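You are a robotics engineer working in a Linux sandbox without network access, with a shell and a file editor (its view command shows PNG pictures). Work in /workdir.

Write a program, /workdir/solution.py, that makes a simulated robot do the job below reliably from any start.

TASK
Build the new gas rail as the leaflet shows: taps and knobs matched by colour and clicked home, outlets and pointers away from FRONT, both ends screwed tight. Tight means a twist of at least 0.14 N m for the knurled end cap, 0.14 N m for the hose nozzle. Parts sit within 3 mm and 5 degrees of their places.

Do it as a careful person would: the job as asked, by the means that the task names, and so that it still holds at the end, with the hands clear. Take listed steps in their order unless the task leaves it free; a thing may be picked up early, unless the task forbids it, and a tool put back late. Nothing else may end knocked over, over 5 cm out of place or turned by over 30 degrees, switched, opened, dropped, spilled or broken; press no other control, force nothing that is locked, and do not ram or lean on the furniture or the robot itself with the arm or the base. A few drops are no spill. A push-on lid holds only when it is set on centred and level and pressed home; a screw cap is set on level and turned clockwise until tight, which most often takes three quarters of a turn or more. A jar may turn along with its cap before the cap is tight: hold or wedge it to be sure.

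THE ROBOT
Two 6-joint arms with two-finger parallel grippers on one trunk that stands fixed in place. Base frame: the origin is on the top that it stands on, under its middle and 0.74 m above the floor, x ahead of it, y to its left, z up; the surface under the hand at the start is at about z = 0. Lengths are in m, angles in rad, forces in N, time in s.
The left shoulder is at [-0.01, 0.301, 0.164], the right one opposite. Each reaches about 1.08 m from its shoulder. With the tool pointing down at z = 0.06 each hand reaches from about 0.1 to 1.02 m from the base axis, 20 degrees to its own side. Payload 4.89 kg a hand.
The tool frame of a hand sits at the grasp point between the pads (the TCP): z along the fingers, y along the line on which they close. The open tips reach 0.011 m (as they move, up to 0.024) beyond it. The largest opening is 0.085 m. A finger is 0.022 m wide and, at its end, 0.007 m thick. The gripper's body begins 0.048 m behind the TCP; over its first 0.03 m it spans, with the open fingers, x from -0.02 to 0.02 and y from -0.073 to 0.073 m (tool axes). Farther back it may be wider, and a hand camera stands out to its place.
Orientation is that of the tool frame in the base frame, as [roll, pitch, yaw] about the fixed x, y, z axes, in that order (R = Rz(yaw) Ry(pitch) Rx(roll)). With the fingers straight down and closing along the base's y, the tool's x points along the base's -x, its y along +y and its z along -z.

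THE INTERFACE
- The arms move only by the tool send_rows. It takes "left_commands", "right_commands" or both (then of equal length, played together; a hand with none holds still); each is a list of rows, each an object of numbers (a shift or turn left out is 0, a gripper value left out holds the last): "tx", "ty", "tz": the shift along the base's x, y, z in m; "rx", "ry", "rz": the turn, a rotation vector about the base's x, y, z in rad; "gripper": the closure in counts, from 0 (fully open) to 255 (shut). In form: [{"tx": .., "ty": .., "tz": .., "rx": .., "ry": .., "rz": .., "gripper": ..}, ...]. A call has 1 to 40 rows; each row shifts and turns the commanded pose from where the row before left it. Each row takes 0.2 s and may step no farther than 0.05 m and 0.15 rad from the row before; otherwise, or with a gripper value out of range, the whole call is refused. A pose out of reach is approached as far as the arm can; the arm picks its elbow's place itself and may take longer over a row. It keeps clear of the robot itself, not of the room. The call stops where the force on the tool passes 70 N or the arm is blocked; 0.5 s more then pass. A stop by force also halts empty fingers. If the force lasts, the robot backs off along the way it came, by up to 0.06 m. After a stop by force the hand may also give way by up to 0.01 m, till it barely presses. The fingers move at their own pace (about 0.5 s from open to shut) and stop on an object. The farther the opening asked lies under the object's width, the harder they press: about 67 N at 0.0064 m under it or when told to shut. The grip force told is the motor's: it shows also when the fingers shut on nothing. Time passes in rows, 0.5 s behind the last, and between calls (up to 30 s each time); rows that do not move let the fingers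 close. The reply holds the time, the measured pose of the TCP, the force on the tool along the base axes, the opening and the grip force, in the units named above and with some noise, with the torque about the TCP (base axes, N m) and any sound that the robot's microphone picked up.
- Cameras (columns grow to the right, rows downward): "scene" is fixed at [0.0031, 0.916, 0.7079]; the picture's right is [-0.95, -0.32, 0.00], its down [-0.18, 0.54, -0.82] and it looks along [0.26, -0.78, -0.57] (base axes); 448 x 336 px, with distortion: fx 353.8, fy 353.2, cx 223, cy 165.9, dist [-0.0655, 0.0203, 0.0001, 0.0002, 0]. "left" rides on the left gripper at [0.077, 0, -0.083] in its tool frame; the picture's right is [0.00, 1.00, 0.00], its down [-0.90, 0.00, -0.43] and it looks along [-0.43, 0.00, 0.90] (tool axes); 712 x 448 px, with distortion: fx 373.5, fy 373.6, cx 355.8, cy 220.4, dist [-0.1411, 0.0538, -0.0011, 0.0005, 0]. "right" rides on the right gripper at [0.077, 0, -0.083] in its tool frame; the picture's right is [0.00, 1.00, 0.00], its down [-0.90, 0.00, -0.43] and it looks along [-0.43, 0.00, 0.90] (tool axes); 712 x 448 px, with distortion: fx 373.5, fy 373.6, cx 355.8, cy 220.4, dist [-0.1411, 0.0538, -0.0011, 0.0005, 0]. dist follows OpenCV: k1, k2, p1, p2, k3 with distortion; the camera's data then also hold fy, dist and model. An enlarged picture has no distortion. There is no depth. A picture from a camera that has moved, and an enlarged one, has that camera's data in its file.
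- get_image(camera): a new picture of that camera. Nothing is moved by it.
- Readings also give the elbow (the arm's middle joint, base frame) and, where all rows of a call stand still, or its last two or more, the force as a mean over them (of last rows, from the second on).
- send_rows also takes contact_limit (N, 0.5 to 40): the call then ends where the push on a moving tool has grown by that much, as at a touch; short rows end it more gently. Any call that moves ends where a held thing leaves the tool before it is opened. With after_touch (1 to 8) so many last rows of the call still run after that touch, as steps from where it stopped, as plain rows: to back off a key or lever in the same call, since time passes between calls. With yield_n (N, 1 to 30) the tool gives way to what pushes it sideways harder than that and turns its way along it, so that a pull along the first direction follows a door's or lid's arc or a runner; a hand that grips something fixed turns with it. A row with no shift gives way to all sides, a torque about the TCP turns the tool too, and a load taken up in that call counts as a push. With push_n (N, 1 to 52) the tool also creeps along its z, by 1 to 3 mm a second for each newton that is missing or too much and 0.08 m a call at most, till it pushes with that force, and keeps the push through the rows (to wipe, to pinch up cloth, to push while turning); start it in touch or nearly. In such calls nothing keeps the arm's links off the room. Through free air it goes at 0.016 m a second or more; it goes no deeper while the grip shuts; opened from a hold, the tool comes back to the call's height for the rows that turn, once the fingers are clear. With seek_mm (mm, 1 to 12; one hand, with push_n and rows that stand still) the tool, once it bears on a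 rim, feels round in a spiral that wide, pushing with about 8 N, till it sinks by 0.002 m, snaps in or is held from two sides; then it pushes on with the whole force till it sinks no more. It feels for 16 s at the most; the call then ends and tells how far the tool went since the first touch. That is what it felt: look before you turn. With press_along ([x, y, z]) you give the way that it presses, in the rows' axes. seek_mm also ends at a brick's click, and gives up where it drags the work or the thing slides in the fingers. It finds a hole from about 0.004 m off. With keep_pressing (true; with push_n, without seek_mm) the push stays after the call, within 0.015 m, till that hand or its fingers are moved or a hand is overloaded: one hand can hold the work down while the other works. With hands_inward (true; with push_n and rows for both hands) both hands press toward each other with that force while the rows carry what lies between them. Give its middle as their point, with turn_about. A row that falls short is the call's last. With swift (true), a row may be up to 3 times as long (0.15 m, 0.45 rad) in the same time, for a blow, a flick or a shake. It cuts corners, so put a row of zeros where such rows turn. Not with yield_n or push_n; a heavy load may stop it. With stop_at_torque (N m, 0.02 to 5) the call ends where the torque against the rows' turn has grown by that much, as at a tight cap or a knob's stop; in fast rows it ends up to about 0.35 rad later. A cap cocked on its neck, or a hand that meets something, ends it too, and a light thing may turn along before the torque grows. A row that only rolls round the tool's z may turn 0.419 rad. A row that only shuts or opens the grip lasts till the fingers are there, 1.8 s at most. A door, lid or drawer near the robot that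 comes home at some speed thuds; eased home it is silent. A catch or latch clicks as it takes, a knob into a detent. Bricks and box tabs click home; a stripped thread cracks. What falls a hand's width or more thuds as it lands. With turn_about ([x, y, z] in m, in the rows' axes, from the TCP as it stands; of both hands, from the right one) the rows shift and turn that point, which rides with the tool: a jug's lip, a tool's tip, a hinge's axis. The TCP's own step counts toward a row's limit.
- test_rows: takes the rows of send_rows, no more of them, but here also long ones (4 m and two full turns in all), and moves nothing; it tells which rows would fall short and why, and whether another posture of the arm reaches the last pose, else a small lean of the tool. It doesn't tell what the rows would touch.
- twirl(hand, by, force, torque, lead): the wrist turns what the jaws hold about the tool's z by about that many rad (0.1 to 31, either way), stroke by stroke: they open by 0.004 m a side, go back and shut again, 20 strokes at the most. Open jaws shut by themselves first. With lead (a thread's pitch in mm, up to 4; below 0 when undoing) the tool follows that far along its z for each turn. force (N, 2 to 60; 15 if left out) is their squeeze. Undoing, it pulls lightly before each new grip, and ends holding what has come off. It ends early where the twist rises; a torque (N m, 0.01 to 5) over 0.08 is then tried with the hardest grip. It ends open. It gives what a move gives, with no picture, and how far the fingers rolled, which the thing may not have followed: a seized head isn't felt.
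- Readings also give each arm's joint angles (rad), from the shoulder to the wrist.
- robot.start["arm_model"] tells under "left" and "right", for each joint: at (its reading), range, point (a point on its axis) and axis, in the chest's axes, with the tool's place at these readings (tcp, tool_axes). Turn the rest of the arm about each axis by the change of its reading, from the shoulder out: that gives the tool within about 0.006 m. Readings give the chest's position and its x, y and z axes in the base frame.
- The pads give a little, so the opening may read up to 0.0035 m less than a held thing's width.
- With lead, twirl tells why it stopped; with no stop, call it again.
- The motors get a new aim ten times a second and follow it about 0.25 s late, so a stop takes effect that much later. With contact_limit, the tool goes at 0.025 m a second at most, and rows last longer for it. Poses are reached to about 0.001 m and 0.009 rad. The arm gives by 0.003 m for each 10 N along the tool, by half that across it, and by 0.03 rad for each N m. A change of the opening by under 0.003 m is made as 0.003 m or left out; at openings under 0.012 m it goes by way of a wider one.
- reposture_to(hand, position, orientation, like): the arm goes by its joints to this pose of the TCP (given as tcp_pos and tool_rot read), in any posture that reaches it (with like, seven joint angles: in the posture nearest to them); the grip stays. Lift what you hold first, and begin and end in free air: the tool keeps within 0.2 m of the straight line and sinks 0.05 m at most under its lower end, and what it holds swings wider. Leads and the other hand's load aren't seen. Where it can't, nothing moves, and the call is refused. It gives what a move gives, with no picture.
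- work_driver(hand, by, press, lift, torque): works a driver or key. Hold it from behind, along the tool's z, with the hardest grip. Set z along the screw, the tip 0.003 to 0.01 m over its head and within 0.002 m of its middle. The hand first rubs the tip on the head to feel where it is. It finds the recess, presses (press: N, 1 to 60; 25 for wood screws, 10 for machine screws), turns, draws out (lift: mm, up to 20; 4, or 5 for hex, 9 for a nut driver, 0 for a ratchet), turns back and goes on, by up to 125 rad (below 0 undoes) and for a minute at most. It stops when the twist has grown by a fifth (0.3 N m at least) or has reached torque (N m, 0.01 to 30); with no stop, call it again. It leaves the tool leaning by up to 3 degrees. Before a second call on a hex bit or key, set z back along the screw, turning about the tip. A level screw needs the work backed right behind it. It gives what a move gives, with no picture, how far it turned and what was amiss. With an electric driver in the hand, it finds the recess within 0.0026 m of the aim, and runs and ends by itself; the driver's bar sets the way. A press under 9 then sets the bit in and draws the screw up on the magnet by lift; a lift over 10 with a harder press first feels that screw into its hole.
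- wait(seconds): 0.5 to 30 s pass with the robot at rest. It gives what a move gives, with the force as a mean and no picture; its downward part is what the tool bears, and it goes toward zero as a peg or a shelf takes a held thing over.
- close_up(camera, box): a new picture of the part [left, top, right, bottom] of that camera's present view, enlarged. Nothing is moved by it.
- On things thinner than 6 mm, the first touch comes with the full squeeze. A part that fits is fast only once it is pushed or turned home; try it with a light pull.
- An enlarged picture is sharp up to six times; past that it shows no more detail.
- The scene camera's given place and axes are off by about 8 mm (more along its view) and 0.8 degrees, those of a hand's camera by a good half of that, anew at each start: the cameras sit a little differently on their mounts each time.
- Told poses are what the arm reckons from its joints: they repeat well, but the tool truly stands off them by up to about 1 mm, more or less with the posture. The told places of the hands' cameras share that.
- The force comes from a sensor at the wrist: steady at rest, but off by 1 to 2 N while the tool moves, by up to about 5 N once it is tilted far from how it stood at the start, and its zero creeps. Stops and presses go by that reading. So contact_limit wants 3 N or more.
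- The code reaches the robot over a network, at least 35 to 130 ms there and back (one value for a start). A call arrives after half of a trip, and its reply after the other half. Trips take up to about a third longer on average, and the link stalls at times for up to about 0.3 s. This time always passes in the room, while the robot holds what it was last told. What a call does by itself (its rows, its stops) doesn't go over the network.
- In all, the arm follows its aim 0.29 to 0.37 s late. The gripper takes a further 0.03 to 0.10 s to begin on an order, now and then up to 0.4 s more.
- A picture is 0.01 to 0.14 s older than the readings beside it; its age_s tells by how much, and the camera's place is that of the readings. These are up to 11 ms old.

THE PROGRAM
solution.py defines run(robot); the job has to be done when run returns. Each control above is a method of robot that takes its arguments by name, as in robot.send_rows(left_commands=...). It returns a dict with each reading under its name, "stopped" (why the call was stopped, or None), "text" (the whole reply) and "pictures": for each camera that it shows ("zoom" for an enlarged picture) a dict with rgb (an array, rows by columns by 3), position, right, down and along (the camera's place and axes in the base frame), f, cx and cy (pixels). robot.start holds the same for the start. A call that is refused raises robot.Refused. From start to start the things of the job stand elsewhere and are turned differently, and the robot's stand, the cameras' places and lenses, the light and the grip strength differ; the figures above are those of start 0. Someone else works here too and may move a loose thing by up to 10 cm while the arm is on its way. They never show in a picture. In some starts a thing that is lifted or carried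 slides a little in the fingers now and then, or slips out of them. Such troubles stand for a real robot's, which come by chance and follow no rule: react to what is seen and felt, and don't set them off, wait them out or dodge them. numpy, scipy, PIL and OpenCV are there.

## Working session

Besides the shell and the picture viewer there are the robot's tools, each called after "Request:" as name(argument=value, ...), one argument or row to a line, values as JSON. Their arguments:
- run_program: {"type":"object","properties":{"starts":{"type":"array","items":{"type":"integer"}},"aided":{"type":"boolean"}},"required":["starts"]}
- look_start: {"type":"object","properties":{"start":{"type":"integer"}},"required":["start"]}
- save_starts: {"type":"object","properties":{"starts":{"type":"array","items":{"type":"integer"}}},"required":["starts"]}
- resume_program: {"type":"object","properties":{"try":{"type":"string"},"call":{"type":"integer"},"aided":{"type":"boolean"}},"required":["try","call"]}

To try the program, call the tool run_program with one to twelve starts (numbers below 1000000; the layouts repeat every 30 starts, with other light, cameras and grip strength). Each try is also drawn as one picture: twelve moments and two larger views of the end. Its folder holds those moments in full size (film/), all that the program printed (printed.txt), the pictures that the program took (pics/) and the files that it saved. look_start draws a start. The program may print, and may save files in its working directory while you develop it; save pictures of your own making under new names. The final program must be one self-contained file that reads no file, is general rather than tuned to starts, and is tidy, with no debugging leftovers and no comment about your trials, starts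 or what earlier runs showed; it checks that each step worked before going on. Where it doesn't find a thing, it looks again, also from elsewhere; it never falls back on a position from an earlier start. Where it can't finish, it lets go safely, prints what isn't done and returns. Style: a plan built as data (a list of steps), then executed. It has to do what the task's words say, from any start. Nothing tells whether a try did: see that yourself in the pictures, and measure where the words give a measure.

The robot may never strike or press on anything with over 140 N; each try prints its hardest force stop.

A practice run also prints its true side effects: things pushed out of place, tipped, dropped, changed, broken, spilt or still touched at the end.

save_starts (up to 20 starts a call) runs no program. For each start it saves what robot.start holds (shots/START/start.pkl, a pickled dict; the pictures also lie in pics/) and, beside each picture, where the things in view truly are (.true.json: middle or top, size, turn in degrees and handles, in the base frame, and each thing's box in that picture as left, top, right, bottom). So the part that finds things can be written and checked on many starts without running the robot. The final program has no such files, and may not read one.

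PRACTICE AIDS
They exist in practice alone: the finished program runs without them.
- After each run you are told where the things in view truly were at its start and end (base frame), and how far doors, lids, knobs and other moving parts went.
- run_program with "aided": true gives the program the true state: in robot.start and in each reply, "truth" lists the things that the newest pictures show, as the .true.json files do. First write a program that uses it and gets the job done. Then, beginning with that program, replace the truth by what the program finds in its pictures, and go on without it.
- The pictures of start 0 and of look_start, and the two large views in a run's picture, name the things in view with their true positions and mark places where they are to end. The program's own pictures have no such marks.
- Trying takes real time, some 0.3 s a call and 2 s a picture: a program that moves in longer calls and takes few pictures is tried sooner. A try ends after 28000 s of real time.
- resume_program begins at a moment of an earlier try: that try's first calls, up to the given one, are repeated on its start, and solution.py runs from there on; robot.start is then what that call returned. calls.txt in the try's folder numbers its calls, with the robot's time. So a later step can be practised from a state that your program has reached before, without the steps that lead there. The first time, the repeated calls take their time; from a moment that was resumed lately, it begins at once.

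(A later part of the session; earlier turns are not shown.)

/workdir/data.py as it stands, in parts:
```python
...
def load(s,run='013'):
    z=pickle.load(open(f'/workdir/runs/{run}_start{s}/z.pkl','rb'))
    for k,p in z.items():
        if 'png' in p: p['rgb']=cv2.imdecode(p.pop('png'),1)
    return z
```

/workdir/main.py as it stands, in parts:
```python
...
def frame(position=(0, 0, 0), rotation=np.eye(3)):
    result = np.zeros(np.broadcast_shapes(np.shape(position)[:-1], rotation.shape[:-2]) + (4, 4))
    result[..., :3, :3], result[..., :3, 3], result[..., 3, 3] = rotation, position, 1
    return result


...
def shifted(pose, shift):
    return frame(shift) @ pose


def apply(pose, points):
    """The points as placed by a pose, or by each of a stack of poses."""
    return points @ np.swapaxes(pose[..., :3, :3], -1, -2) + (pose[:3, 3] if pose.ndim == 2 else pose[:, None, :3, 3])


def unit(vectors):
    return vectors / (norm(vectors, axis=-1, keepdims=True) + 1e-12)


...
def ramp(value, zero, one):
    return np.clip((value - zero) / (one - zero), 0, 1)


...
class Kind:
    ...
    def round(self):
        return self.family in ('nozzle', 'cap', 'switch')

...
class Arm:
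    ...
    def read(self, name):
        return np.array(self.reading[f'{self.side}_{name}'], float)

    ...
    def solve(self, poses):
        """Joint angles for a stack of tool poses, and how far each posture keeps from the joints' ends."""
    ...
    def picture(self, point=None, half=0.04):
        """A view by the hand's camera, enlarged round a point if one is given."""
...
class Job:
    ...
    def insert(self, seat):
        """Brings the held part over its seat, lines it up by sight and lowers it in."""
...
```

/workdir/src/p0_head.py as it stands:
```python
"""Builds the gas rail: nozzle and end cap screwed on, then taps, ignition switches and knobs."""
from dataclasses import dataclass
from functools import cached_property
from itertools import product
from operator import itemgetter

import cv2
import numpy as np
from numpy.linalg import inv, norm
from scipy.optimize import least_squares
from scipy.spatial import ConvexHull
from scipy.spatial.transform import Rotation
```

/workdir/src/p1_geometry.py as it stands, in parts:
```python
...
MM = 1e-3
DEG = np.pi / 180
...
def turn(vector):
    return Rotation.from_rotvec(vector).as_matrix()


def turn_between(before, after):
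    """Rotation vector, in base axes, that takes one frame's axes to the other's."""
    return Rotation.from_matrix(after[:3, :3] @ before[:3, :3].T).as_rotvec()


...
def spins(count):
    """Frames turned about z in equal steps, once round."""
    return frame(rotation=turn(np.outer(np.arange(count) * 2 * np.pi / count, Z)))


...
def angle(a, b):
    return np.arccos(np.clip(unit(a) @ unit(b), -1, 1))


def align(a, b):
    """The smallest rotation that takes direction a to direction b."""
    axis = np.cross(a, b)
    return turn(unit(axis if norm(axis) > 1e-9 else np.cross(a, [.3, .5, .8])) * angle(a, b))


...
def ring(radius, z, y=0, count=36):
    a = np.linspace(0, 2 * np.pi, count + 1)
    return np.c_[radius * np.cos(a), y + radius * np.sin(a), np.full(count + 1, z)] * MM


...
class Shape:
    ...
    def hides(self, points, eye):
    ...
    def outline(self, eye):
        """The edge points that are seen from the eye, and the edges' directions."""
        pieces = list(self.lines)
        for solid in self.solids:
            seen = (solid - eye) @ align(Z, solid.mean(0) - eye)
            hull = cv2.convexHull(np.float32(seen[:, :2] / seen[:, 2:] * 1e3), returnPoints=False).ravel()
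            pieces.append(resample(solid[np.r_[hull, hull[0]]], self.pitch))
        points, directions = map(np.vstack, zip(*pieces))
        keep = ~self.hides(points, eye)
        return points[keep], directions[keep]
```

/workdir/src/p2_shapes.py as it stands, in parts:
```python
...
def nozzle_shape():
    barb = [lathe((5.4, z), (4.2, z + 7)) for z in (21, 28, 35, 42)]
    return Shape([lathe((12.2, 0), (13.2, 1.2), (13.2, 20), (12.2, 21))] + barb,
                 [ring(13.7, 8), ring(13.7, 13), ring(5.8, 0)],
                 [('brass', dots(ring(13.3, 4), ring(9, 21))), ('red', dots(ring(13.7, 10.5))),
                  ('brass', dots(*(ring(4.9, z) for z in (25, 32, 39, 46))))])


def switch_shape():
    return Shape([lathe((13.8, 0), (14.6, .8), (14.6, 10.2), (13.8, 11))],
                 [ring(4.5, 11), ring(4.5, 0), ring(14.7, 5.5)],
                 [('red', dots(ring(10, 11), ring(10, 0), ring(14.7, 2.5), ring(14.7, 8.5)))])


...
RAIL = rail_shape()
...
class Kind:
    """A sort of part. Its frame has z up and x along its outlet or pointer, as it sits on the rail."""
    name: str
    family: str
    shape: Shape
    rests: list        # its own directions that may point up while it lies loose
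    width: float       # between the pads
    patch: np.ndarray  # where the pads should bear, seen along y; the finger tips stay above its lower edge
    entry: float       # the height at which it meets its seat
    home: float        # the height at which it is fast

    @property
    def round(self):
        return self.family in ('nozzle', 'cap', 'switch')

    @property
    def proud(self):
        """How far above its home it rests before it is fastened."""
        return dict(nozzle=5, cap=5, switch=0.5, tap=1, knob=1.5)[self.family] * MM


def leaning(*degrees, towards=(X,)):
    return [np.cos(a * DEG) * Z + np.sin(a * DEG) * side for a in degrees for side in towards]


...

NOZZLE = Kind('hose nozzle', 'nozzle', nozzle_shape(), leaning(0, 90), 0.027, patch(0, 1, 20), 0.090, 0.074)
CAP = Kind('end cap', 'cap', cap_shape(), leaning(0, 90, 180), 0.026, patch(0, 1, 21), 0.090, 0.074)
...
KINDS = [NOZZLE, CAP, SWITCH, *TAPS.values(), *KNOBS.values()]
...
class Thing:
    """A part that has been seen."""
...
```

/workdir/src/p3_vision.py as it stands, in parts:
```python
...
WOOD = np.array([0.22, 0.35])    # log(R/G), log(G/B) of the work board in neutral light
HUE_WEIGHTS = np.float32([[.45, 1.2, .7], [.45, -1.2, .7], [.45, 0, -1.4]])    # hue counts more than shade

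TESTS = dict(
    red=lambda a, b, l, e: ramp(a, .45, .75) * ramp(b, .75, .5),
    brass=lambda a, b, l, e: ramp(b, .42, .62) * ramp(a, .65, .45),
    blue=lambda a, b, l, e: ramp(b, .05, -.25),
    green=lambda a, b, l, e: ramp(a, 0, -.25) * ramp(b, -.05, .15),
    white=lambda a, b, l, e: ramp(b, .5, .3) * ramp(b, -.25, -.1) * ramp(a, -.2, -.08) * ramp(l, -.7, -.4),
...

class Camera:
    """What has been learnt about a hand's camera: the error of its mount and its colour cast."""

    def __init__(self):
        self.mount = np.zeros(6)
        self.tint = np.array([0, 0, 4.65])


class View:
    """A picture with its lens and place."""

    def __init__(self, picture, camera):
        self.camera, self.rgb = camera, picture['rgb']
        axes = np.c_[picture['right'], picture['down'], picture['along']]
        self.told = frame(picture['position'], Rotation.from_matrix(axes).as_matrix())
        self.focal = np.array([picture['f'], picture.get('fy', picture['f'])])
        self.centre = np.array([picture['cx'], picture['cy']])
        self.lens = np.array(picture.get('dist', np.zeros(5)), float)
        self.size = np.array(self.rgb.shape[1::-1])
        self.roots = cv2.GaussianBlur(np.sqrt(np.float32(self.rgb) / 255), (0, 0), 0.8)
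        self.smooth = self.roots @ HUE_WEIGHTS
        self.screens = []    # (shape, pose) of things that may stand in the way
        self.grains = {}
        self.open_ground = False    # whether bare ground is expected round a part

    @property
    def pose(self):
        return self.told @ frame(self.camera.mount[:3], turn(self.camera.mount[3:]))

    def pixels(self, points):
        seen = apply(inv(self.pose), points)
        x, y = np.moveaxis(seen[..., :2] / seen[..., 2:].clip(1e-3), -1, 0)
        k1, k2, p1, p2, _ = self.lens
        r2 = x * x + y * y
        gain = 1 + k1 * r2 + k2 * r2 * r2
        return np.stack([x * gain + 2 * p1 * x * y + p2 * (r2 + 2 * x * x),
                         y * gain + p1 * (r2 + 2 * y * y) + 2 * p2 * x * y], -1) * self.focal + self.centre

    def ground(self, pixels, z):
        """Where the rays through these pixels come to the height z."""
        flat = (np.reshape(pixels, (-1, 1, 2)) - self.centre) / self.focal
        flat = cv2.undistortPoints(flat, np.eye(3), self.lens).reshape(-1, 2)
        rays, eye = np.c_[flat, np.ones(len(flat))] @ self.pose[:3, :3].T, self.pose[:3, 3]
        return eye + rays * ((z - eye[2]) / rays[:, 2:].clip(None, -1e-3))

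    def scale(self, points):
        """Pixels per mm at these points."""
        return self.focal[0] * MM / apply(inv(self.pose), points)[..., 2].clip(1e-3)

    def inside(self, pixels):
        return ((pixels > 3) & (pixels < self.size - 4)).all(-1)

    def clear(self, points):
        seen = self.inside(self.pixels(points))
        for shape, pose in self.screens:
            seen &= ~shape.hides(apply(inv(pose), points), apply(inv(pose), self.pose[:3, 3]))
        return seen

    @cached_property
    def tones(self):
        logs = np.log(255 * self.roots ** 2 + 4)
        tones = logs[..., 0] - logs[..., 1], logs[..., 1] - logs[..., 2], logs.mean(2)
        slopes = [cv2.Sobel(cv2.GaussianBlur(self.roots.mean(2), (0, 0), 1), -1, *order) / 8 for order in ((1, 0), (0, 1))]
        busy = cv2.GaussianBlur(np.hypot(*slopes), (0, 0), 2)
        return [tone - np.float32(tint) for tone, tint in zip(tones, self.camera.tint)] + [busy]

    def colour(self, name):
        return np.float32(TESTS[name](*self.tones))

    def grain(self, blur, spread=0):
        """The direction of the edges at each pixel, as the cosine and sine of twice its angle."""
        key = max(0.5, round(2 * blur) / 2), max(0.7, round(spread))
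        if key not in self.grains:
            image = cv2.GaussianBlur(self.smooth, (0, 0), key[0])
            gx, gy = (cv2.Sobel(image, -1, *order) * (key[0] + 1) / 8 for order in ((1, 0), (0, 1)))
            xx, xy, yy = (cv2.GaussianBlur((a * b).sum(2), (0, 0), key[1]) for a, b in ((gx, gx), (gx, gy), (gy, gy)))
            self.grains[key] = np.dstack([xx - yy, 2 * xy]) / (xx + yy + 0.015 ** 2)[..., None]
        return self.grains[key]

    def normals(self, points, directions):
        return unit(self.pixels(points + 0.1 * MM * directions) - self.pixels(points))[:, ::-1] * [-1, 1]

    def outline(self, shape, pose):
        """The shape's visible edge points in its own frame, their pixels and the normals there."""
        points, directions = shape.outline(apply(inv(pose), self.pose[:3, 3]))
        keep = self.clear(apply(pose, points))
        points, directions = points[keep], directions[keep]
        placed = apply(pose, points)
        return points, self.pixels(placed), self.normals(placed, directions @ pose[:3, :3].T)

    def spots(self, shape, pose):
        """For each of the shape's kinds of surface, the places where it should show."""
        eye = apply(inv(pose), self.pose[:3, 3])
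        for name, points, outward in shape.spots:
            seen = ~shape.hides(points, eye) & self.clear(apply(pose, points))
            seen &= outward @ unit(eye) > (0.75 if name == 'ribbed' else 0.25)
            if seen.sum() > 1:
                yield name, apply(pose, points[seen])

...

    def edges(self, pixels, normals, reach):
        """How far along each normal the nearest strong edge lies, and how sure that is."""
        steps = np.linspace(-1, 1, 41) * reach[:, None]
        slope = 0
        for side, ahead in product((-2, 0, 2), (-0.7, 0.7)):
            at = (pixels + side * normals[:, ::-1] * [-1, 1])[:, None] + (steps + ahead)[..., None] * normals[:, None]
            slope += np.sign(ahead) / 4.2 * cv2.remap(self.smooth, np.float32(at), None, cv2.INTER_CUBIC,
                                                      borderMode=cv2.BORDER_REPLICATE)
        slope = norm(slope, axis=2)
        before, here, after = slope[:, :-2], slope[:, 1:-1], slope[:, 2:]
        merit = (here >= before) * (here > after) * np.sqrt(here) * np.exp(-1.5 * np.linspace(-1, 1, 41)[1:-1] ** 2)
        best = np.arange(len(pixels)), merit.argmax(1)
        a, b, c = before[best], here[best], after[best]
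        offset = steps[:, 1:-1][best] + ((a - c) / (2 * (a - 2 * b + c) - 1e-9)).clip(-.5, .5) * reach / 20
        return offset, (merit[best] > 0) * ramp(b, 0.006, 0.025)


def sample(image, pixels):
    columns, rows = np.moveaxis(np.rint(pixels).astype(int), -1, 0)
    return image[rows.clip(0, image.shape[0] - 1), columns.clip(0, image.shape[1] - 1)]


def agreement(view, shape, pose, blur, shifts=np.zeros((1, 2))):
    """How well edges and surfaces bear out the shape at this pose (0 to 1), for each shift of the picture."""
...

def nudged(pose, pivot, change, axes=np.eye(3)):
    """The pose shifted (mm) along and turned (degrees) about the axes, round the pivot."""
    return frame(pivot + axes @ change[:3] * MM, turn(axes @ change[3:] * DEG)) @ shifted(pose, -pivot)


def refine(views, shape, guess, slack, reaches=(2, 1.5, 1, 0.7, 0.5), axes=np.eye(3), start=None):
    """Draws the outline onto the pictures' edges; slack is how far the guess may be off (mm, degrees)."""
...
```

View /workdir/v/a.png

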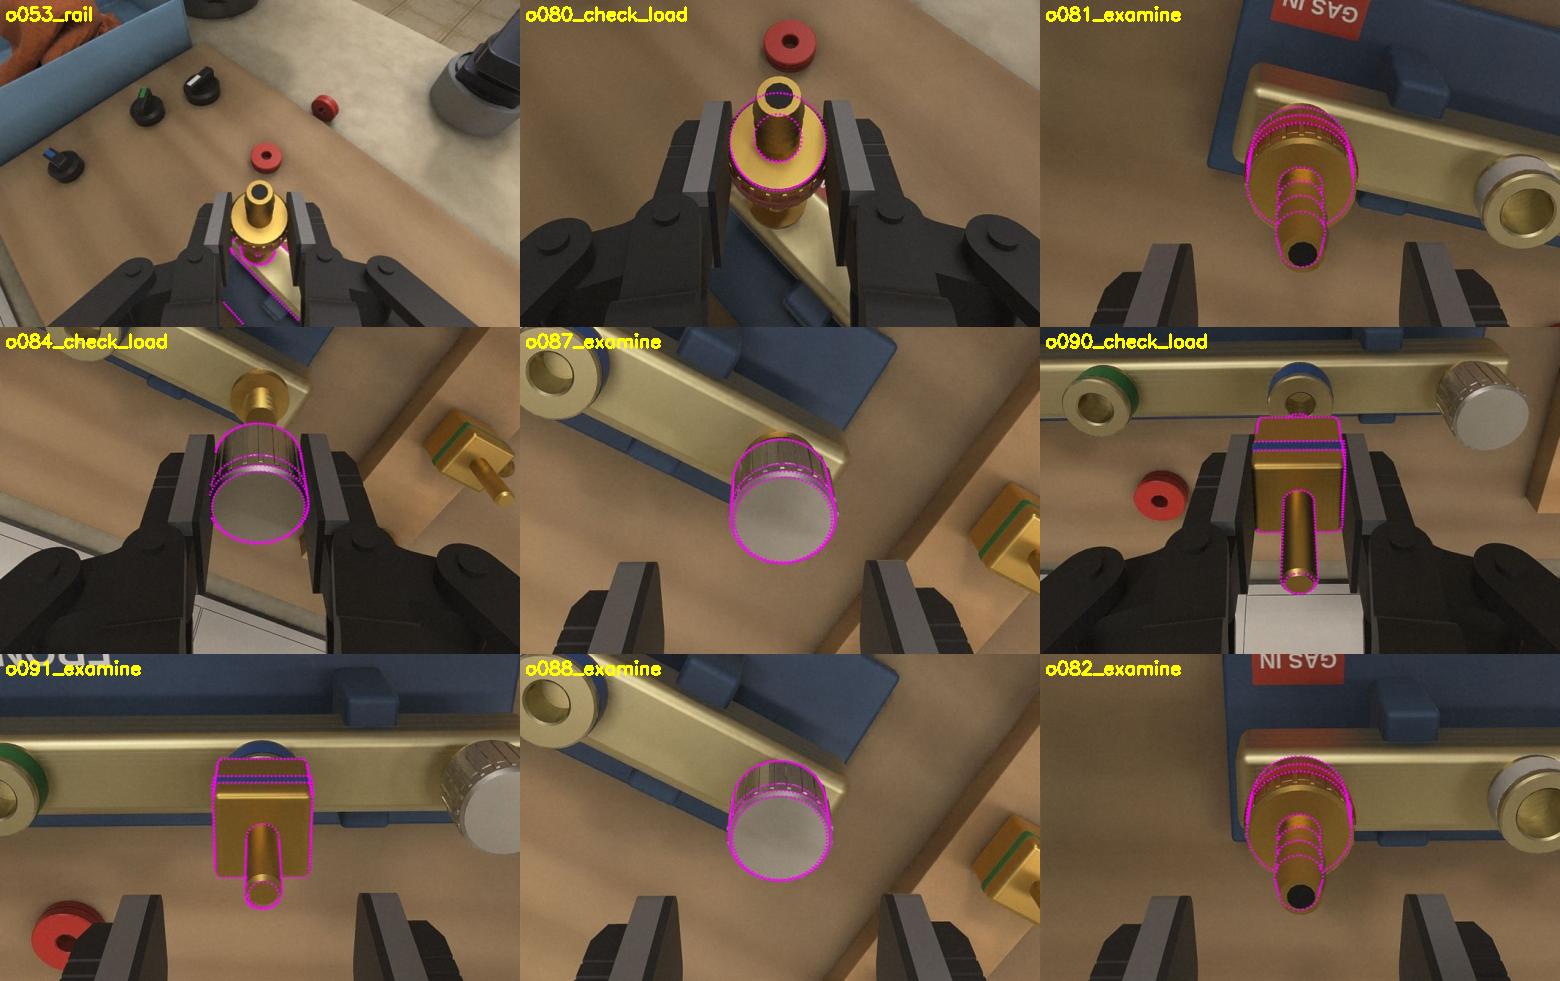

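```bash
cd /workdir && cp -r src src_v1 && python - <<'E'
import re
p='src/p3_vision.py'; s=open(p).read()
a=s.index('class View:'); b=s.index('    def edges(self')
new='''class View:
    """A picture, freed of its lens's distortion, and the place from which it was taken."""

    def __init__(self, picture, camera):
        axes = np.c_[picture['right'], picture['down'], picture['along']]
        self.camera, self.told = camera, frame(picture['position'], Rotation.from_matrix(axes).as_matrix())
        self.rgb, self.lens = picture['rgb'], lens_matrix(picture)
        self.free = np.pad(np.ones(np.subtract(self.rgb.shape[:2], 6), np.uint8), 3)    # where nothing is in the way
        if np.any(picture.get('dist', 0)):
            self.lens = self.lens @ np.diag([0.92, 0.92, 1])
            maps = cv2.initUndistortRectifyMap(lens_matrix(picture), np.array(picture['dist']), None, self.lens,
                                               self.free.shape[::-1], cv2.CV_32FC1)
            self.rgb = cv2.remap(self.rgb, *maps, cv2.INTER_CUBIC, borderMode=cv2.BORDER_REPLICATE)
            self.free &= cv2.remap(self.free, *maps, cv2.INTER_NEAREST)
        self.roots = cv2.GaussianBlur(np.sqrt(np.float32(self.rgb) / 255), (0, 0), 0.8)
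        self.smooth = cv2.transform(self.roots, HUE_WEIGHTS)
        self.maps = {}

    @property
    def pose(self):
        return self.told @ self.camera.mount

    def pixels(self, points):
        seen = apply(inv(self.pose), points) @ self.lens.T
        return seen[..., :2] / seen[..., 2:].clip(0.01)

    def ground(self, pixels, z):
        """Where the rays through these pixels come to the height z."""
        rays, eye = np.insert(pixels, 2, 1, -1) @ (self.pose[:3, :3] @ inv(self.lens)).T, self.pose[:3, 3]
        return eye + rays * ((z - eye[2]) / rays[..., 2:].clip(None, -1e-3))

    def scale(self, points):
        """Pixels per mm at these points."""
        return self.lens[0, 0] * MM / apply(inv(self.pose), points)[..., 2].clip(0.01)

    def silhouette(self, things):
        mask = np.zeros_like(self.free)
        for shape, pose in things:
            for solid in shape.solids:
                cv2.fillConvexPoly(mask, cv2.convexHull(np.int32(self.pixels(apply(pose, solid)))), 1)
        return mask

    def hide(self, things):
        """Notes that these things, each a shape and its pose, stand in the way."""
        self.free &= 1 - self.silhouette(things)
        return self

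    def shows(self, points):
        return sample(self.free, self.pixels(points)) > 0

    @cached_property
    def tones(self):
        red, green, blue = cv2.split(np.log(255 * self.roots ** 2 + 4))
        tones = red - green, green - blue, (red + green + blue) / 3
        grey = cv2.GaussianBlur(sum(cv2.split(self.roots)) / 3, (0, 0), 1)
        busy = cv2.GaussianBlur(cv2.magnitude(cv2.Sobel(grey, -1, 1, 0), cv2.Sobel(grey, -1, 0, 1)) / 8, (0, 0), 2)
        return [tone - np.float32(tint) for tone, tint in zip(tones, self.camera.tint)] + [busy]

    def colour(self, name):
        if name not in self.maps:
            self.maps[name] = TESTS[name](*self.tones)
        return self.maps[name]

    def grain(self, blur, spread=0):
        """The direction of the edges at each pixel: a complex number of twice its angle, long where it is clear."""
        key = max(0.5, 2 ** (round(2 * np.log2(blur + 0.1)) / 2)), max(0.7, round(spread))
        if key not in self.maps:
            image = cv2.GaussianBlur(self.smooth, (0, 0), key[0])
            gx, gy = (cv2.Sobel(image, -1, *order, scale=(key[0] + 1) / 8) for order in ((1, 0), (0, 1)))
            xx, xy, yy = (cv2.GaussianBlur(sum(cv2.split(a * b)), (0, 0), key[1]) for a, b in ((gx, gx), (gx, gy), (gy, gy)))
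            self.maps[key] = (xx - yy + 2j * xy) / (xx + yy + 0.015 ** 2)
        return self.maps[key]

    def normals(self, points, directions):
        return unit(self.pixels(points + 0.1 * MM * directions) - self.pixels(points))[:, ::-1] * [-1, 1]

    def outline(self, shape, pose):
        """The edge points that face the camera, in the shape's own frame; their pixels, and the normals there."""
        points, directions = shape.outline(apply(inv(pose), self.pose[:3, 3]))
        placed = apply(pose, points)
        return points, self.pixels(placed), self.normals(placed, directions @ pose[:3, :3].T)

'''
s=s[:a]+new+s[b:]
s=s.replace("HUE_WEIGHTS = np.float32([[.45, 1.2, .7], [.45, -1.2, .7], [.45, 0, -1.4]])","HUE_WEIGHTS = np.float32([[.45, .45, .45], [1.2, -1.2, 0], [.7, .7, -1.4]])")
s=s.replace("        self.mount = np.zeros(6)\n","        self.mount = frame()\n")
s=s.replace('''class Camera:''','''def lens_matrix(picture):
    return np.array([[picture['f'], 0, picture['cx']], [0, picture.get('fy', picture['f']), picture['cy']], [0, 0, 1]])


def sample(image, pixels):
    columns, rows = np.moveaxis((pixels + 0.5).astype(int), -1, 0)
    return image[rows.clip(0, image.shape[0] - 1), columns.clip(0, image.shape[1] - 1)]


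class Camera:''')
s=s.replace("return offset, (merit[best] > 0) * ramp(b, 0.006, 0.025)","return offset, (merit[best] > 0) * ramp(b, 0.006, 0.025) * sample(self.free, pixels)")
a=s.index('def sample(image',s.index('def edges')); b=s.index('def nudged(')
s=s[:a]+'''def agreement(view, shape, pose, blur, shifts=np.zeros((1, 2)), every=1):
    """How well edges and surfaces bear out the shape at this pose (0 to 1), for each shift of the picture."""
    def mean(values, pixels, doubt):
        pixels = pixels + shifts[:, None]
        free = sample(view.free, pixels)
        return (values(pixels) * free).sum(1) / (free.sum(1) + doubt), free.any(1)

    def lined_up(grain, normals):
        return lambda pixels: (sample(grain, pixels) * (normals @ [1, -1j]) ** 2).real.clip(-0.3)

    _, pixels, normals = (part[::every] for part in view.outline(shape, pose))
    scale = view.scale(apply(pose, shape.middle))
    result = mean(lined_up(view.grain(blur * scale), normals), pixels, 0.04 / shape.pitch / every)[0].clip(0)
    for name, points in shape.surfaces(apply(inv(pose), view.pose[:3, 3])):
        points = apply(pose, points[::every])
        if name == 'ribbed':
            values = lined_up(view.grain(0, scale), view.normals(points, pose[:3, 2]))
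        else:
            values = partial(sample, view.colour(name))
        share, seen = mean(values, view.pixels(points), 1e-6)
        result *= np.where(seen, 0.3 + 0.7 * ramp(share, 0.1, 0.6), 1)
    return result


def score(view, shape, pose):
    return agreement(view, shape, pose, 0.2)[0]


def slide(view, shape, pose, reach, step):
    """Slides the shape across the picture, by up to reach mm, to where it agrees best."""
    middle = apply(pose, shape.middle)
    steps = np.arange(-reach, reach + 0.1, step) * view.scale(middle)
    shifts = np.array(list(product(steps, steps)))
    merit = agreement(view, shape, pose, 0.45 * step, shifts, every=2)
    return merit.max(), shifted(pose, view.ground(view.pixels(middle) + shifts[merit.argmax()], middle[2]) - middle)


'''+s[b:]
open(p,'w').write(s)
E
grep -n "def " src/p3_vision.py
```

```text
18:def lens_matrix(picture):
22:def sample(image, pixels):
30:    def __init__(self):
38:    def __init__(self, picture, camera):
54:    def pose(self):
57:    def pixels(self, points):
61:    def ground(self, pixels, z):
66:    def scale(self, points):
70:    def silhouette(self, things):
77:    def hide(self, things):
82:    def shows(self, points):
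86:    def tones(self):
93:    def colour(self, name):
98:    def grain(self, blur, spread=0):
108:    def normals(self, points, directions):
111:    def outline(self, shape, pose):
117:    def edges(self, pixels, normals, reach):
134:def agreement(view, shape, pose, blur, shifts=np.zeros((1, 2)), every=1):
136:    def mean(values, pixels, doubt):
141:    def lined_up(grain, normals):
158:def score(view, shape, pose):
162:def slide(view, shape, pose, reach, step):
171:def nudged(pose, pivot, change, axes=np.eye(3)):
176:def refine(views, shape, guess, slack, reaches=(2, 1.5, 1, 0.7, 0.5), axes=np.eye(3), start=None):
200:def polish(view, shape, guesses, slack, axes=np.eye(3), rounds=10):
202:    def attempt(guess, start):
214:def blobs(view):
228:def suspects(shares):
235:def recognise(view, kind, pixel, levels):
240:    def resting(rotation, pixel, level):
256:def fit_rail(view, guess, reach=10):
262:def rail_guesses(view):
272:def balance_colours(view, board):
280:def calibrate(views, rail):
289:    def placed(x):
292:    def misfit(x):
```

```bash
cd /workdir && python - <<'E'
p='src/p3_vision.py'; s=open(p).read()
a=s.index('def refine(')
s=s[:a]+'''def refine(view, shape, guess, slack, reaches=(2, 1.5, 1, 0.7, 0.5), axes=np.eye(3), start=None):
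    """Draws the outline onto the picture's edges; slack is how far the guess may be off (mm, degrees)."""
    pivot, stiffness = apply(guess, shape.middle), 1 / np.square(slack)
    pose = guess if start is None else start
    change = np.r_[(apply(pose, shape.middle) - pivot) @ axes / MM, turn_between(guess, pose) @ axes / DEG]
    for reach in reaches:
        points, pixels, normals = view.outline(shape, pose)
        placed = apply(pose, points)
        scale = view.scale(placed)
        offset, weight = view.edges(pixels, normals, np.maximum(reach * scale, 2))
        motions = np.r_[axes.T[:, None] * MM + 0 * placed, np.cross(axes.T[:, None] * DEG, placed - apply(pose, shape.middle))]
        slopes = ((view.pixels(placed + 0.01 * motions) - pixels) * normals).sum(2) / 0.01 / scale
        weight = weight / (1 + (offset / scale / (0.3 * reach)) ** 2) * 0.6 * shape.pitch / MM
        change = change + np.linalg.solve(np.diag(stiffness) + slopes * weight @ slopes.T,
                                          slopes * weight @ (offset / scale) - change * stiffness)
        pose = nudged(guess, pivot, change, axes)
    return pose


def polish(view, shape, guesses, slack, axes=np.eye(3), rounds=8):
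    """Refines each guess, then shakes the best one out of false fits; returns its score and pose."""
    def attempt(guess, start):
        pose = refine(view, shape, guess, slack, axes=axes, start=start)
        return score(view, shape, pose), pose, guess

    chance = np.random.default_rng(0)
    best = max((attempt(guess, guess) for guess in guesses), key=itemgetter(0))
    for _ in range(rounds):
        shake = chance.normal(size=6) * np.minimum(slack, [1.2, 1.2, 1.2, 4, 4, 4])
        best = max(best, attempt(best[2], nudged(best[1], apply(best[1], shape.middle), shake, axes)), key=itemgetter(0))
    return best[:2]


def blobs(view):
    """Small things that stand out from their surroundings: (pixel, shares of some colours), strongest first."""
    scale = view.scale(view.ground(view.lens[:2, 2], 0.02))
    ground = cv2.medianBlur(np.uint8(255 * view.roots), int(35 * scale) * 2 + 1) / np.float32(255)
    contrast = norm(view.smooth - ground @ HUE_WEIGHTS.T, axis=2).clip(0, 0.15)
    soft = cv2.GaussianBlur(contrast, (0, 0), 10 * scale)
    xx, xy, yy = (cv2.Sobel(soft, -1, *order) / 4 for order in ((2, 0), (1, 1), (0, 2)))
    merit = -((xx + yy) / 2 + np.hypot((xx - yy) / 2, xy)) * (10 * scale) ** 2
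    peaks = np.argwhere((merit == cv2.dilate(merit, np.ones((int(24 * scale),) * 2))) & (merit > 0.012))[:, ::-1]
    shares = {name: cv2.GaussianBlur(view.colour(name), (0, 0), 8 * scale) for name in ('red', 'black', 'brass')}
    return [(peak, {name: sample(share, peak) for name, share in shares.items()})
            for peak in sorted(peaks, key=lambda peak: -sample(merit, peak))]


def suspects(shares):
    """The kinds of part that a blob with these shares of colour may be."""
    likely = dict(switch=shares['red'] > .25, knob=shares['black'] > .25, tap=shares['brass'] > .03,
                  nozzle=shares['brass'] > .03, cap=shares['red'] < .25 and shares['brass'] < .15)
    return [kind for kind in KINDS if likely[kind.family]]


def standing_free(view, thing):
    """The share of bare ground round a thing."""
    margin = np.ones((2 * int(3 * view.scale(thing.middle)) + 1,) * 2)
    mask = cv2.dilate(view.silhouette([(thing.kind.shape, thing.pose)]), margin)
    surface = thing.kind.shape.spots[0][0]
    bare = view.free * view.colour('plain') * (1 - view.colour(surface) * (surface != 'steel'))
    return bare[cv2.dilate(mask, None) > mask].mean() if mask.any() else 0


def recognise(view, kinds, point, terrain):
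    """The loose part of one of these kinds that best explains the picture near a point."""
    levels = np.unique(terrain(point + ring(22, 0)))

    def resting(kind, rotation, pixel, level):
        height = level - ((kind.body - kind.shape.middle) @ rotation[2]).min()
        return frame(view.ground(pixel, height) - rotation @ kind.shape.middle, rotation)

    def trials(kind, up, level):
        rotations = spins(1 if kind.round and abs(up[2]) > 0.99 else 24)[:, :3, :3] @ align(up, Z)
        slid = [slide(view, kind.shape, resting(kind, rotation, view.pixels(point), level), 14, 2) for rotation in rotations]
        slid.sort(key=itemgetter(0), reverse=True)
        return slid[0][0], kind, up, level, [pose for _, pose in slid[:3]]

    def fitted(kind, up, level, guesses):
        pose = polish(view, kind.shape, guesses, [5, 5, 0.5, 4, 4, 10], rounds=4)[1]
        rotation = align(pose[:3, 2], Z) @ pose[:3, :3] if angle(pose[:3, 2], Z) < 8 * DEG else pose[:3, :3]
        thing = Thing(kind, resting(kind, rotation, view.pixels(apply(pose, kind.shape.middle)), level))
        likely = (1 if up is kind.rests[0] else 0.85) * (1 if level in terrain(thing.middle + ring(2, 0)) else 0.5)
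        thing.score = score(view, kind.shape, thing.pose) * standing_free(view, thing) * likely
        return thing

    rough = sorted((trials(kind, up, level) for kind in kinds for up in kind.rests for level in levels), key=itemgetter(0))
    things = [fitted(*trial) for merit, *trial in rough[-7:] if merit > max(0.1, 0.6 * rough[-1][0])]
    return max(things, key=lambda thing: thing.score, default=None)


def fit_rail(view, guess, reach=10):
    pose = slide(view, RAIL, shifted(guess, -guess[2, 3] * Z), reach, reach / 8)[1]
    pose = refine(view, RAIL, pose, [5, 5, 0.2, 0.02, 0.02, 2], (4, 3, 2, 1.5, 1, 0.7, 0.5))
    return score(view, RAIL, pose), pose


def rail_guesses(view):
    """Poses of the rail, either way round, for each blue patch of about its plate's size."""
    blue = cv2.morphologyEx(np.uint8(view.colour('blue') > 0.5), cv2.MORPH_CLOSE, np.ones((41, 41)))
    for border in cv2.findContours(blue, cv2.RETR_EXTERNAL, cv2.CHAIN_APPROX_SIMPLE)[0]:
        corners = cv2.boxPoints(cv2.minAreaRect(np.float32(view.ground(border[:, 0], 0.024)[:, :2] / MM))) * MM
        across, along = sorted(np.diff(corners[:3], axis=0), key=norm)
        if 0.05 < norm(across) < 0.12 and 0.27 < norm(along) < 0.38:
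            yield from frame([*corners.mean(0), 0], turn(np.arctan2(-along[0], along[1]) * Z)) @ spins(2)


def balance_colours(view, board):
    """Learns the camera's colour cast from the bare wood."""
    points = apply(board, np.array(list(product(range(-140, 141, 10), range(-390, 391, 10), [12]))) * MM)
    pixels = view.pixels(points[view.shows(points)])
    view.camera.tint = view.camera.tint + [np.median(sample(tone, pixels)) for tone in view.tones[:3]] - np.r_[WOOD, 0]


def calibrate(views, rail):
    """Sets the camera's mount so that all views show the rail at one place; returns that and the misfit (mm)."""
    camera, sightings = views[0].camera, []
    rail = shifted(rail, -rail[2, 3] * Z)
    for view in views:
        pose = slide(view, RAIL, rail, 20, 2.5)[1]
        pose = refine(view, RAIL, pose, [10, 10, 8, 2, 2, 2], (5, 4, 3, 2, 2, 1.5, 1, 1))
        points, pixels, normals = view.outline(RAIL, pose)
        sightings.append((view, points, pixels, normals * (sample(view.free, pixels) / view.scale(apply(pose, points)))[:, None]))

    def placed(x):
        return nudged(rail, rail[:3, 3], np.r_[x[6:8], 0, 0, 0, x[8]])

    def misfit(x):
        camera.mount = frame(x[:3] * MM, turn(x[3:6] * DEG))
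        return np.concatenate([((view.pixels(apply(placed(x), points)) - pixels) * normals).sum(1)
                               for view, points, pixels, normals in sightings] + [x[:6] / np.repeat([5, 0.6], 3)])

    best = least_squares(misfit, np.zeros(9)).x
    return placed(best), np.sqrt(np.mean(misfit(best) ** 2))


'''
open(p,'w').write(s)

p='src/p0_head.py'; s=open(p).read()
s=s.replace("from functools import cached_property","from functools import cached_property, partial"); open(p,'w').write(s)

p='src/p1_geometry.py'; s=open(p).read()
s=s.replace('''        keep = ~self.hides(points, eye)
        return points[keep], directions[keep]
''','''        keep = ~self.hides(points, eye)
        return points[keep], directions[keep]

    def surfaces(self, eye):
        """For each kind of surface, the spots of it that are seen from the eye."""
        for name, points, outward in self.spots:
            points = points[outward @ unit(eye) > (0.75 if name == 'ribbed' else 0.25)]
            yield name, points[~self.hides(points, eye)]
''')
open(p,'w').write(s)

p='src/p2_shapes.py'; s=open(p).read()
s=s.replace("[ring(13.7, 8), ring(13.7, 13), ring(5.8, 0)],","[ring(13.7, 8), ring(13.7, 13), ring(5.8, 0), ring(12.4, 21), ring(4.2, 49), ring(2.9, 49)],")
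s=s.replace("[ring(4.5, 11), ring(4.5, 0), ring(14.7, 5.5)],","[ring(4.5, 11), ring(4.5, 0), ring(14.7, 5.5), ring(14, 11), ring(14, 0)],")
s=s.replace("nozzle_shape(), leaning(0, 90)","nozzle_shape(), leaning(90, 0)")
s=s.replace("rests: list        # its own directions that may point up while it lies loose","rests: list        # its own directions that may point up while it lies loose, the likeliest first")
s=s.replace('''    @property
    def proud(self):''','''    @cached_property
    def body(self):
        """The points that it can rest on; a tap's stem stands in a hole."""
        return self.shape.points[self.shape.points[:, 2] >= 0]

    @property
    def proud(self):''')
s=s.replace('''def leaning(*degrees, towards=(X,)):
    return [np.cos(a * DEG) * Z + np.sin(a * DEG) * side for a in degrees for side in towards]''','''def leaning(*degrees):
    return [np.cos(a * DEG) * Z + np.sin(a * DEG) * X for a in degrees]''')
open(p,'w').write(s)
E
sh mk.sh; cat t_cal.py; cat t_part.py; cat sheet.py; python - <<'E'
import sys; sys.path.insert(0,'/workdir')
from data import load
z=load(2); print(list(z)); print({k:v for k,v in z['left_first'].items() if k not in('rgb','truth')}); print(z['left_first']['truth'][0])
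E
```

```text
from dv import *
out={}
for s in STARTS:
    z=load(s); M=np.array(truth(z['left_first'],'manifold')[0]['centre']); M[2]=0
    for h in ['left','right']:
        t0=time.time(); cam=Camera(); pose=frame(M+[.003,-.004,0],turn(Z*.01))
        V=[View(z[f'{h}_{k}'],cam) for k in ['cal0','cal1','cal2','s0','first' if h=='left' else 's1']]
        pose,mis=calibrate(V,pose)
        V2=[View(z[f'{h}_cal{k}_{j}'],cam) for k in range(3) for j in range(2)]
        print(s,h,(pose[:2,3]-M[:2])*1e3,round(turn_between(np.eye(4),pose)[2]/DEG,2),'mount',cam.mount[:3]*1e3,cam.mount[3:]/DEG,round(mis,2),np.array([score(v,RAIL,pose) for v in V+V2]),round(time.time()-t0,1))
        v=View(z[h+'_s0'],cam); P=np.array([[M[0]+x,M[1]+y,.012] for x in np.arange(-.14,.14,.01) for y in np.arange(-.39,.39,.01) if abs(x)>.06 or abs(y)>.19]); P=P[v.clear(P)]
        cam.tint=cam.tint+[np.median(sample(t,v.pixels(P))) for t in v.tones]-np.r_[WOOD,0]
        out[s,h]=(cam.mount,cam.tint,pose)
pickle.dump(out,open('cal.pkl','wb'))
from dv import *
cal=pickle.load(open('cal.pkl','rb'))
SH={'knurled':(cap_shape(),[Z,X,-Z],True,11),'nozzle':(nozzle_shape(),[X,Z],True,24.5),'switch':(switch_shape(),[Z,unit(X+Z),X],True,5.5),
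 'medium gas':(tap_shape('green'),[Z],False,None),'small control':(knob_shape('blue'),[Z],False,13.5),'medium control':(knob_shape('green'),[Z],False,13.5),'large control':(knob_shape('white'),[Z],False,13.5)}
def recognise(view,shape,ups,rnd,point,floor):
    tries=[]
    for up in ups:
        for yaw in np.arange(0,360,360 if rnd and abs(up[2])==1 else 15):
            R=turn(Z*yaw*DEG)@align(up,Z)
            z=floor+((shape.middle-shape.points)@R[2]).max()
            mid=view.ground(view.pixels(point),z)[0]
            tries.append(slide(view,shape,frame(mid-R@shape.middle,R),20))
    tries.sort(key=lambda t:-t[0])
    sc,p=polish(view,shape,[p for _,p in tries[:6]],[5,5,1.5,3,3,10])
    return sc,p,[t[0] for t in tries[:4]]
rng=np.random.default_rng(0); ims=[];names=[]
for n,(shape,ups,rnd,zc) in SH.items():
  if len(sys.argv)>1 and not any(a in n for a in sys.argv[1:]): continue
  for s in STARTS:
    z=load(s)
    for k in z:
        if n in k:
            h=k.split('_')[0]; cam=Camera(); cam.mount,cam.tint,rail=cal[s,h]; v=View(z[k],cam)
            T=min(truth(z[k],n) or [dict(centre=[0,0,0],yaw=0,tilt=0)],key=lambda t:norm(v.pixels(np.array(t['centre']))-v.size/2)); C=np.array(T['centre'])
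            if not C.any(): continue
            t0=time.time(); sc,p,al=recognise(v,shape,ups,rnd,C+rng.normal(0,.003,3),.016 if 'gas' in n else .012 if abs(C[0]-rail[0,3])<.155 and abs(C[1]-rail[1,3])<.4 else 0)
            c=apply(p,np.array([0,0,zc*MM]) if zc else np.array([8,0,18.5])*MM)
            print(s,k[:26].ljust(26),round(sc,2),'err',(c-C)*1e3,'tilt',round(angle(p[:3,2],Z)/DEG,1),T['tilt'],'yaw',round(np.arctan2(p[1,0],p[0,0])/DEG-90,1) if not rnd else '',T['yaw'] if not rnd else '',np.array(al),round(time.time()-t0,1))
            ims.append(crop(v,draw(v,shape,p),C,30)); names.append(f'{s} {k[5:12]}')
sheet(ims,'v/a.png',cols=6,w=320,names=names)
import sys,pickle,cv2,numpy as np
def sheet(ims,out,cols=3,w=600,names=None):
    t=[]
    for i,im in enumerate(ims):
        im=cv2.resize(im,(w,int(w*448/712)),interpolation=cv2.INTER_AREA)
        if names: cv2.putText(im,str(names[i]),(5,20),0,0.6,(0,255,255),2)
        t.append(im)
    while len(t)%cols: t.append(t[0]*0)
    cv2.imwrite(out,np.vstack([np.hstack(t[i:i+cols]) for i in range(0,len(t),cols)]))
if __name__=='__main__':
    z=pickle.load(open(sys.argv[1],'rb'))
    ks=sys.argv[3:] or list(z)
    sheet([np.ascontiguousarray(z[k]['rgb'][::-1,::-1,::-1]) for k in ks],sys.argv[2],names=ks)
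['left_first', 'left_cal0', 'left_cal0_0', 'left_cal0_1', 'left_cal1', 'left_cal1_0', 'left_cal1_1', 'left_cal2', 'left_cal2_0', 'left_cal2_1', 'left_s0', 'left_far0_knurled end cap', 'left_far1_hose nozzle', 'left_hov0', 'left_hov0_medium gas tap', 'left_hov1', 'left_hov1_knurled end cap', 'left_hov2', 'left_hov2_hose nozzle', 'right_cal0', 'right_cal0_0', 'right_cal0_1', 'right_cal1', 'right_cal1_0', 'right_cal1_1', 'right_cal2', 'right_cal2_0', 'right_cal2_1', 'right_s0', 'right_s1', 'right_hov0', 'right_hov0_ignition switch', 'right_hov1', 'right_hov1_ignition switch', 'right_hov2', 'right_hov2_ignition switch', 'right_hov3', 'right_hov3_small control knob', 'right_hov4', 'right_hov4_medium control knob', 'right_hov5', 'right_hov5_large control knob']
{'position': array([0.4201, 0.0492, 0.4194]), 'right': array([ 6.0e-04,  1.0e+00, -1.4e-03]), 'down': array([ 1.0e+00, -7.0e-04, -3.1e-03]), 'along': array([-0.0031, -0.0014, -1.    ]), 'f': 373.5, 'cx': 355.8, 'cy': 220.4, 'fy': 373.6, 'dist': array([-0.1411,  0.0538, -0.0011,  0.0005,  0.    ]), 'model': 'radial', 'age_s': 0.015}
{'name': 'ignition switch', 'centre': [0.416, 0.086, 0.018], 'size': [0.03, 0.029, 0.011], 'yaw': -107.0, 'tilt': 0, 'foot_top_z': [0.012, 0.023]}
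```

```bash
cd /workdir && grep -n -A30 '== screw end cap' runs/015_start2/log.txt | cut -c1-230;  grep -n -A24 '== insert blue tap' runs/015_start2/log.txt | cut -c1-230
```

```text
304:1093.4 #150  == screw end cap
305-1093.4 #150   == regrip end cap
306-1094.9 #151    . l 1 [0. 0. 0.] 0.00 141  -> [318.1 232.3 106.3] F [0.1, -0.5, -0.4] Tz 0.0 w 0.0384 0.0 q 0.635  
307-1096.1 #152    . l 2 [ 0.   0.  33.7] 0.00   -> [317.6 230.6 140.2] F [0.0, -0.2, -0.4] Tz 0.01 w 0.0384 0.1 q 0.642  
308-1097.6 #153    . l 4 [ 2.4 -4.3 20.2] 0.08 141  -> [319.7 226.8 160.3] F [0.2, -0.6, -0.6] Tz -0.01 w 0.0384 0.1 q 0.738  
309-1097.6 #153    RAIL 0.76 [319.6  91.7  -1.1] [-0.5  5.5 -0.1] 0.30 
310-1097.6 #153    FIT examine 0.72 d [-0.3 -0.1  5.7] [-0.1  0.1  0.4] o087_examine.jpg
311-1100.0 #154    . l 2 [ -0.8   5.  -25. ] 0.01   -> [319.4 231.1 135.4] F [0.0, 0.0, -0.2] Tz 0.03 w 0.0384 0.0 q 0.724  
312-1102.1 #155    . l 7 [  0.    0.  -30.1] 0.00  {'contact_limit': 6} -> [319.5 231.2 105.5] F [-0.4, 0.1, 0.0] Tz 0.02 w 0.038 0.0 q 0.726  
313-1103.2 #156    . l 2 [-0.6  0.6 -0.2] 0.00   -> [318.9 231.8 104.6] F [-0.2, 0.0, -0.1] Tz 0.02 w 0.0384 0.0 q 0.724  
314-1104.1 #157   . l 1 [0. 0. 0.] 0.00 150  -> [318.9 231.8 104.6] F [-0.2, 0.0, -0.2] Tz 0.02 w 0.0352 0.1 q 0.724  
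315-1106.2 #158   . l 7 [0. 0. 0.] 2.08   -> [319.  231.8 104.8] F [-0.1, -0.1, -1.1] Tz 0.01 w 0.0352 0.0 q 2.8  
316-1107.3 #159   . l 1 [0. 0. 0.] 0.00 182  -> [319.2 232.7 105.2] F [1.5, 2.3, -1.2] Tz 0.01 w 0.0253 4.8 q 2.789  
317-1111.0 #160   . l 15 [ 0.   0.  -1.2] 5.60  {'stop_at_torque': 0.1} -> [318.9 232.6 103.3] F [-0.7, 4.2, 0.9] Tz 0.04 w 0.0256 5.1 q -2.81  
318-1112.5 #161   . l 1 [0. 0. 0.] 0.00 150  -> [318.9 232.7 103.2] F [-0.4, -1.0, 0.3] Tz 0.02 w 0.0352 0.0 q -2.81  
319-1116.3 #162   . l 15 [0. 0. 0.] 5.61   -> [319.2 232.1 103.4] F [0.9, -0.3, -0.9] Tz 0.01 w 0.0352 0.0 q 2.801  
320-1117.4 #163   . l 1 [0. 0. 0.] 0.00 182  -> [319.3 232.4 103.3] F [2.5, 2.4, -0.6] Tz 0.02 w 0.0256 6.1 q 2.803  
321-1121.1 #164   . l 15 [ 0.   0.  -1.2] 5.60  {'stop_at_torque': 0.1} -> [319.2 232.6 102.1] F [2.3, 1.6, -3.7] Tz 0.04 w 0.0256 5.6 q -2.81  
322-1122.6 #165   . l 1 [0. 0. 0.] 0.00 150  -> [319.2 232.7 102.1] F [-0.6, -0.8, -0.6] Tz 0.02 w 0.0348 0.1 q -2.812  
323-1126.3 #166   . l 15 [0. 0. 0.] 5.61   -> [318.8 232.  102.6] F [-0.2, -0.8, -0.7] Tz 0.0 w 0.0348 0.0 q 2.813  
324-1127.4 #167   . l 1 [0. 0. 0.] 0.00 182  -> [319.2 232.8 102.7] F [0.9, 2.4, 0.0] Tz -0.01 w 0.0256 7.2 q 2.812  
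325-1132.7 #168   . l 15 [ 0.   0.  -1.2] 5.60  {'stop_at_torque': 0.1} -> [318.5 232.6 100.9] F [-3.1, 3.0, 1.3] Tz 0.04 w 0.0256 6.3 q -2.791  
326-1134.2 #169   . l 1 [0. 0. 0.] 0.00 150  -> [318.4 232.6 100.9] F [-0.7, -0.3, 0.2] Tz 0.0 w 0.0352 0.1 q -2.793  
327-1137.8 #170   . l 15 [0. 0. 0.] 5.59   -> [318.8 231.9 100.9] F [0.4, -0.5, -0.6] Tz 0.0 w 0.0352 0.0 q 2.808  
328-1138.9 #171   . l 1 [0. 0. 0.] 0.00 182  -> [319.4 232.3 101.1] F [1.2, 1.8, -0.6] Tz 0.0 w 0.0256 6.1 q 2.806  
329-1141.1 #172   . l 15 [ 0.   0.  -1.2] 5.60  {'stop_at_torque': 0.1} -> [318.6 232.1 100.4] F [0.4, 0.8, -0.8] Tz -0.04 w 0.0256 6.2 q 0.782  row 7 (left hand): the torque grew by the amount asked; the commanded pose is now the
330-1142.2 #173   . l 1 [0. 0. 0.] 0.00 255  -> [318.6 232.1 100.4] F [0.4, 0.4, -0.7] Tz -0.02 w 0.0256 55.6 q 0.78  
331-1143.5 #174   . l 13 [0. 0. 0.] 1.20  {'stop_at_torque': 0.2} -> [318.5 232.1 100.4] F [-0.5, 0.6, -0.3] Tz -0.2 w 0.0256 56.5 q 0.665  row 4 (left hand): the torque grew by the amount asked; the commanded pose is now the meas
332-1143.5 #174  == inspect end cap
333-1144.6 #175   . l 1 [0. 0. 0.] 0.00 141  -> [318.5 232.1 100.4] F [-0.5, 0.5, -0.1] Tz 0.02 w 0.038 0.0 q 0.674  
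334-1145.8 #176   . l 2 [ 0.   0.  39.6] 0.00   -> [318.  232.5 139.9] F [-0.3, -0.5, -1.2] Tz -0.01 w 0.038 0.1 q 0.674  
346:1176.3 #181   == insert blue tap
347-1177.8 #182    . l 3 [ 0.   0.  64.2] 0.00   -> [391.2 329.5 120. ] F [0.2, -0.4, -2.1] Tz 0.01 w 0.0249 61.0 q 1.449  
348-1183.0 #183    . l 23 [ -72.1 -162.9   22.3] 1.58   -> [319.3 166.5 142. ] F [0.1, -0.5, -1.7] Tz 0.0 w 0.0243 61.6 q 0.396  
349-1183.0 #183    RAIL 0.69 [319.9  91.4  -1.1] [ 0.5 -0.   0.1] 0.49 
350-1183.0 #183    FIT check_load 0.82 d [-0.8 -0.5  5.3] [-0.2  2.2  0. ] o090_check_load.jpg
351-1186.8 #184    . l 2 [-1.6  0.6 -6.4] 0.04   -> [317.5 166.6 135.8] F [0.3, 0.0, -1.3] Tz 0.02 w 0.0243 61.8 q 0.419  
352-1187.9 #185    . l 2 [ 0.2  0.5 -5.2] 0.01   -> [318.1 167.5 130.2] F [-0.4, -0.4, -1.4] Tz 0.01 w 0.0243 61.8 q 0.408  
353-1190.2 #186    . l 8 [  0.    0.  -14.6] 0.00  {'contact_limit': 6} -> [318.1 167.8 116.1] F [-0.2, -0.6, -1.6] Tz 0.03 w 0.0243 61.9 q 0.408  
354-1191.1 #187    . l 1 [ 0.  -0.  -0.4] 0.00   -> [318.2 167.8 116. ] F [-0.2, -0.8, -1.0] Tz 0.03 w 0.0243 62.1 q 0.408  
355-1191.1 #187  == click blue tap
356-1192.0 #188   . l 1 [ 0.   0.  -1.8] 0.00   -> [318.3 167.8 115.9] F [-0.9, -0.5, 4.2] Tz 0.04 w 0.0243 61.7 q 0.408  
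357-1192.9 #189   . l 1 [-0.1  0.  -1.8] 0.00   -> [318.3 167.6 115.9] F [-1.0, 2.5, 9.8] Tz 0.05 w 0.0243 61.4 q 0.412  
358-1193.7 #190   . l 1 [-0.1  0.5 -1.8] 0.00   -> [318.4 167.9 115.8] F [-1.7, -0.8, 14.9] Tz 0.03 w 0.0243 62.1 q 0.407  
359-1194.6 #191   . l 1 [-0.2  0.  -1.8] 0.00   -> [318.3 167.8 115.8] F [-0.6, 0.9, 17.7] Tz 0.05 w 0.0243 61.7 q 0.41  
360-1195.5 #192   . l 1 [-0.1  0.3 -1.8] 0.00   -> [318.4 167.9 115.7] F [-3.9, -0.2, 23.7] Tz 0.05 w 0.0243 61.8 q 0.407  
361-1196.4 #193   . l 1 [-0.6  0.1 -1.8] 0.00   -> [318.2 167.9 115.6] F [-1.0, 0.3, 27.5] Tz 0.05 w 0.0243 61.9 q 0.408  
362-1197.3 #194   . l 1 [-0.1  0.2 -1.8] 0.00   -> [318.1 167.9 115.6] F [-1.3, 0.7, 30.4] Tz 0.05 w 0.0243 61.5 q 0.408  
363-1198.2 #195   . l 1 [-0.2  0.2 -1.8] 0.00   -> [318.1 167.6 114.8] F [-1.0, 0.6, 33.2] Tz 0.03 w 0.0243 62.3 q 0.41 snap 
364-1199.0 #196   . l 1 [-0.1  0.2 10.3] 0.00   -> [318.  167.7 114.8] F [6.3, -4.2, 5.3] Tz -0.01 w 0.0243 61.6 q 0.41  
365-1199.9 #197   . l 1 [ 1.  -0.5  1.9] 0.00   -> [318.1 167.7 114.8] F [1.6, -4.8, 1.4] Tz 0.02 w 0.0243 62.3 q 0.41  
366-1199.9 #197  == inspect blue tap
367-1201.4 #198   . l 1 [0. 0. 0.] 0.00 147  -> [318.1 167.7 114.7] F [-0.3, -1.3, -0.4] Tz 0.03 w 0.0365 0.0 q 0.41  
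368-1202.8 #199   . l 3 [ 0.   0.  45.3] 0.00   -> [317.3 168.5 158.6] F [0.5, -0.4, -0.6] Tz -0.01 w 0.0365 0.0 q 0.405  
369-1204.3 #200   . l 4 [ 2.  -2.  12.8] 0.04 147  -> [319.  166.9 171.4] F [0.0, -0.7, -0.5] Tz 0.02 w 0.0365 0.0 q 0.403  
370-1204.3 #200   RAIL 0.55 [320.1  91.6  -1.1] [ 0.1  0.1 -0.1] 0.51 
```

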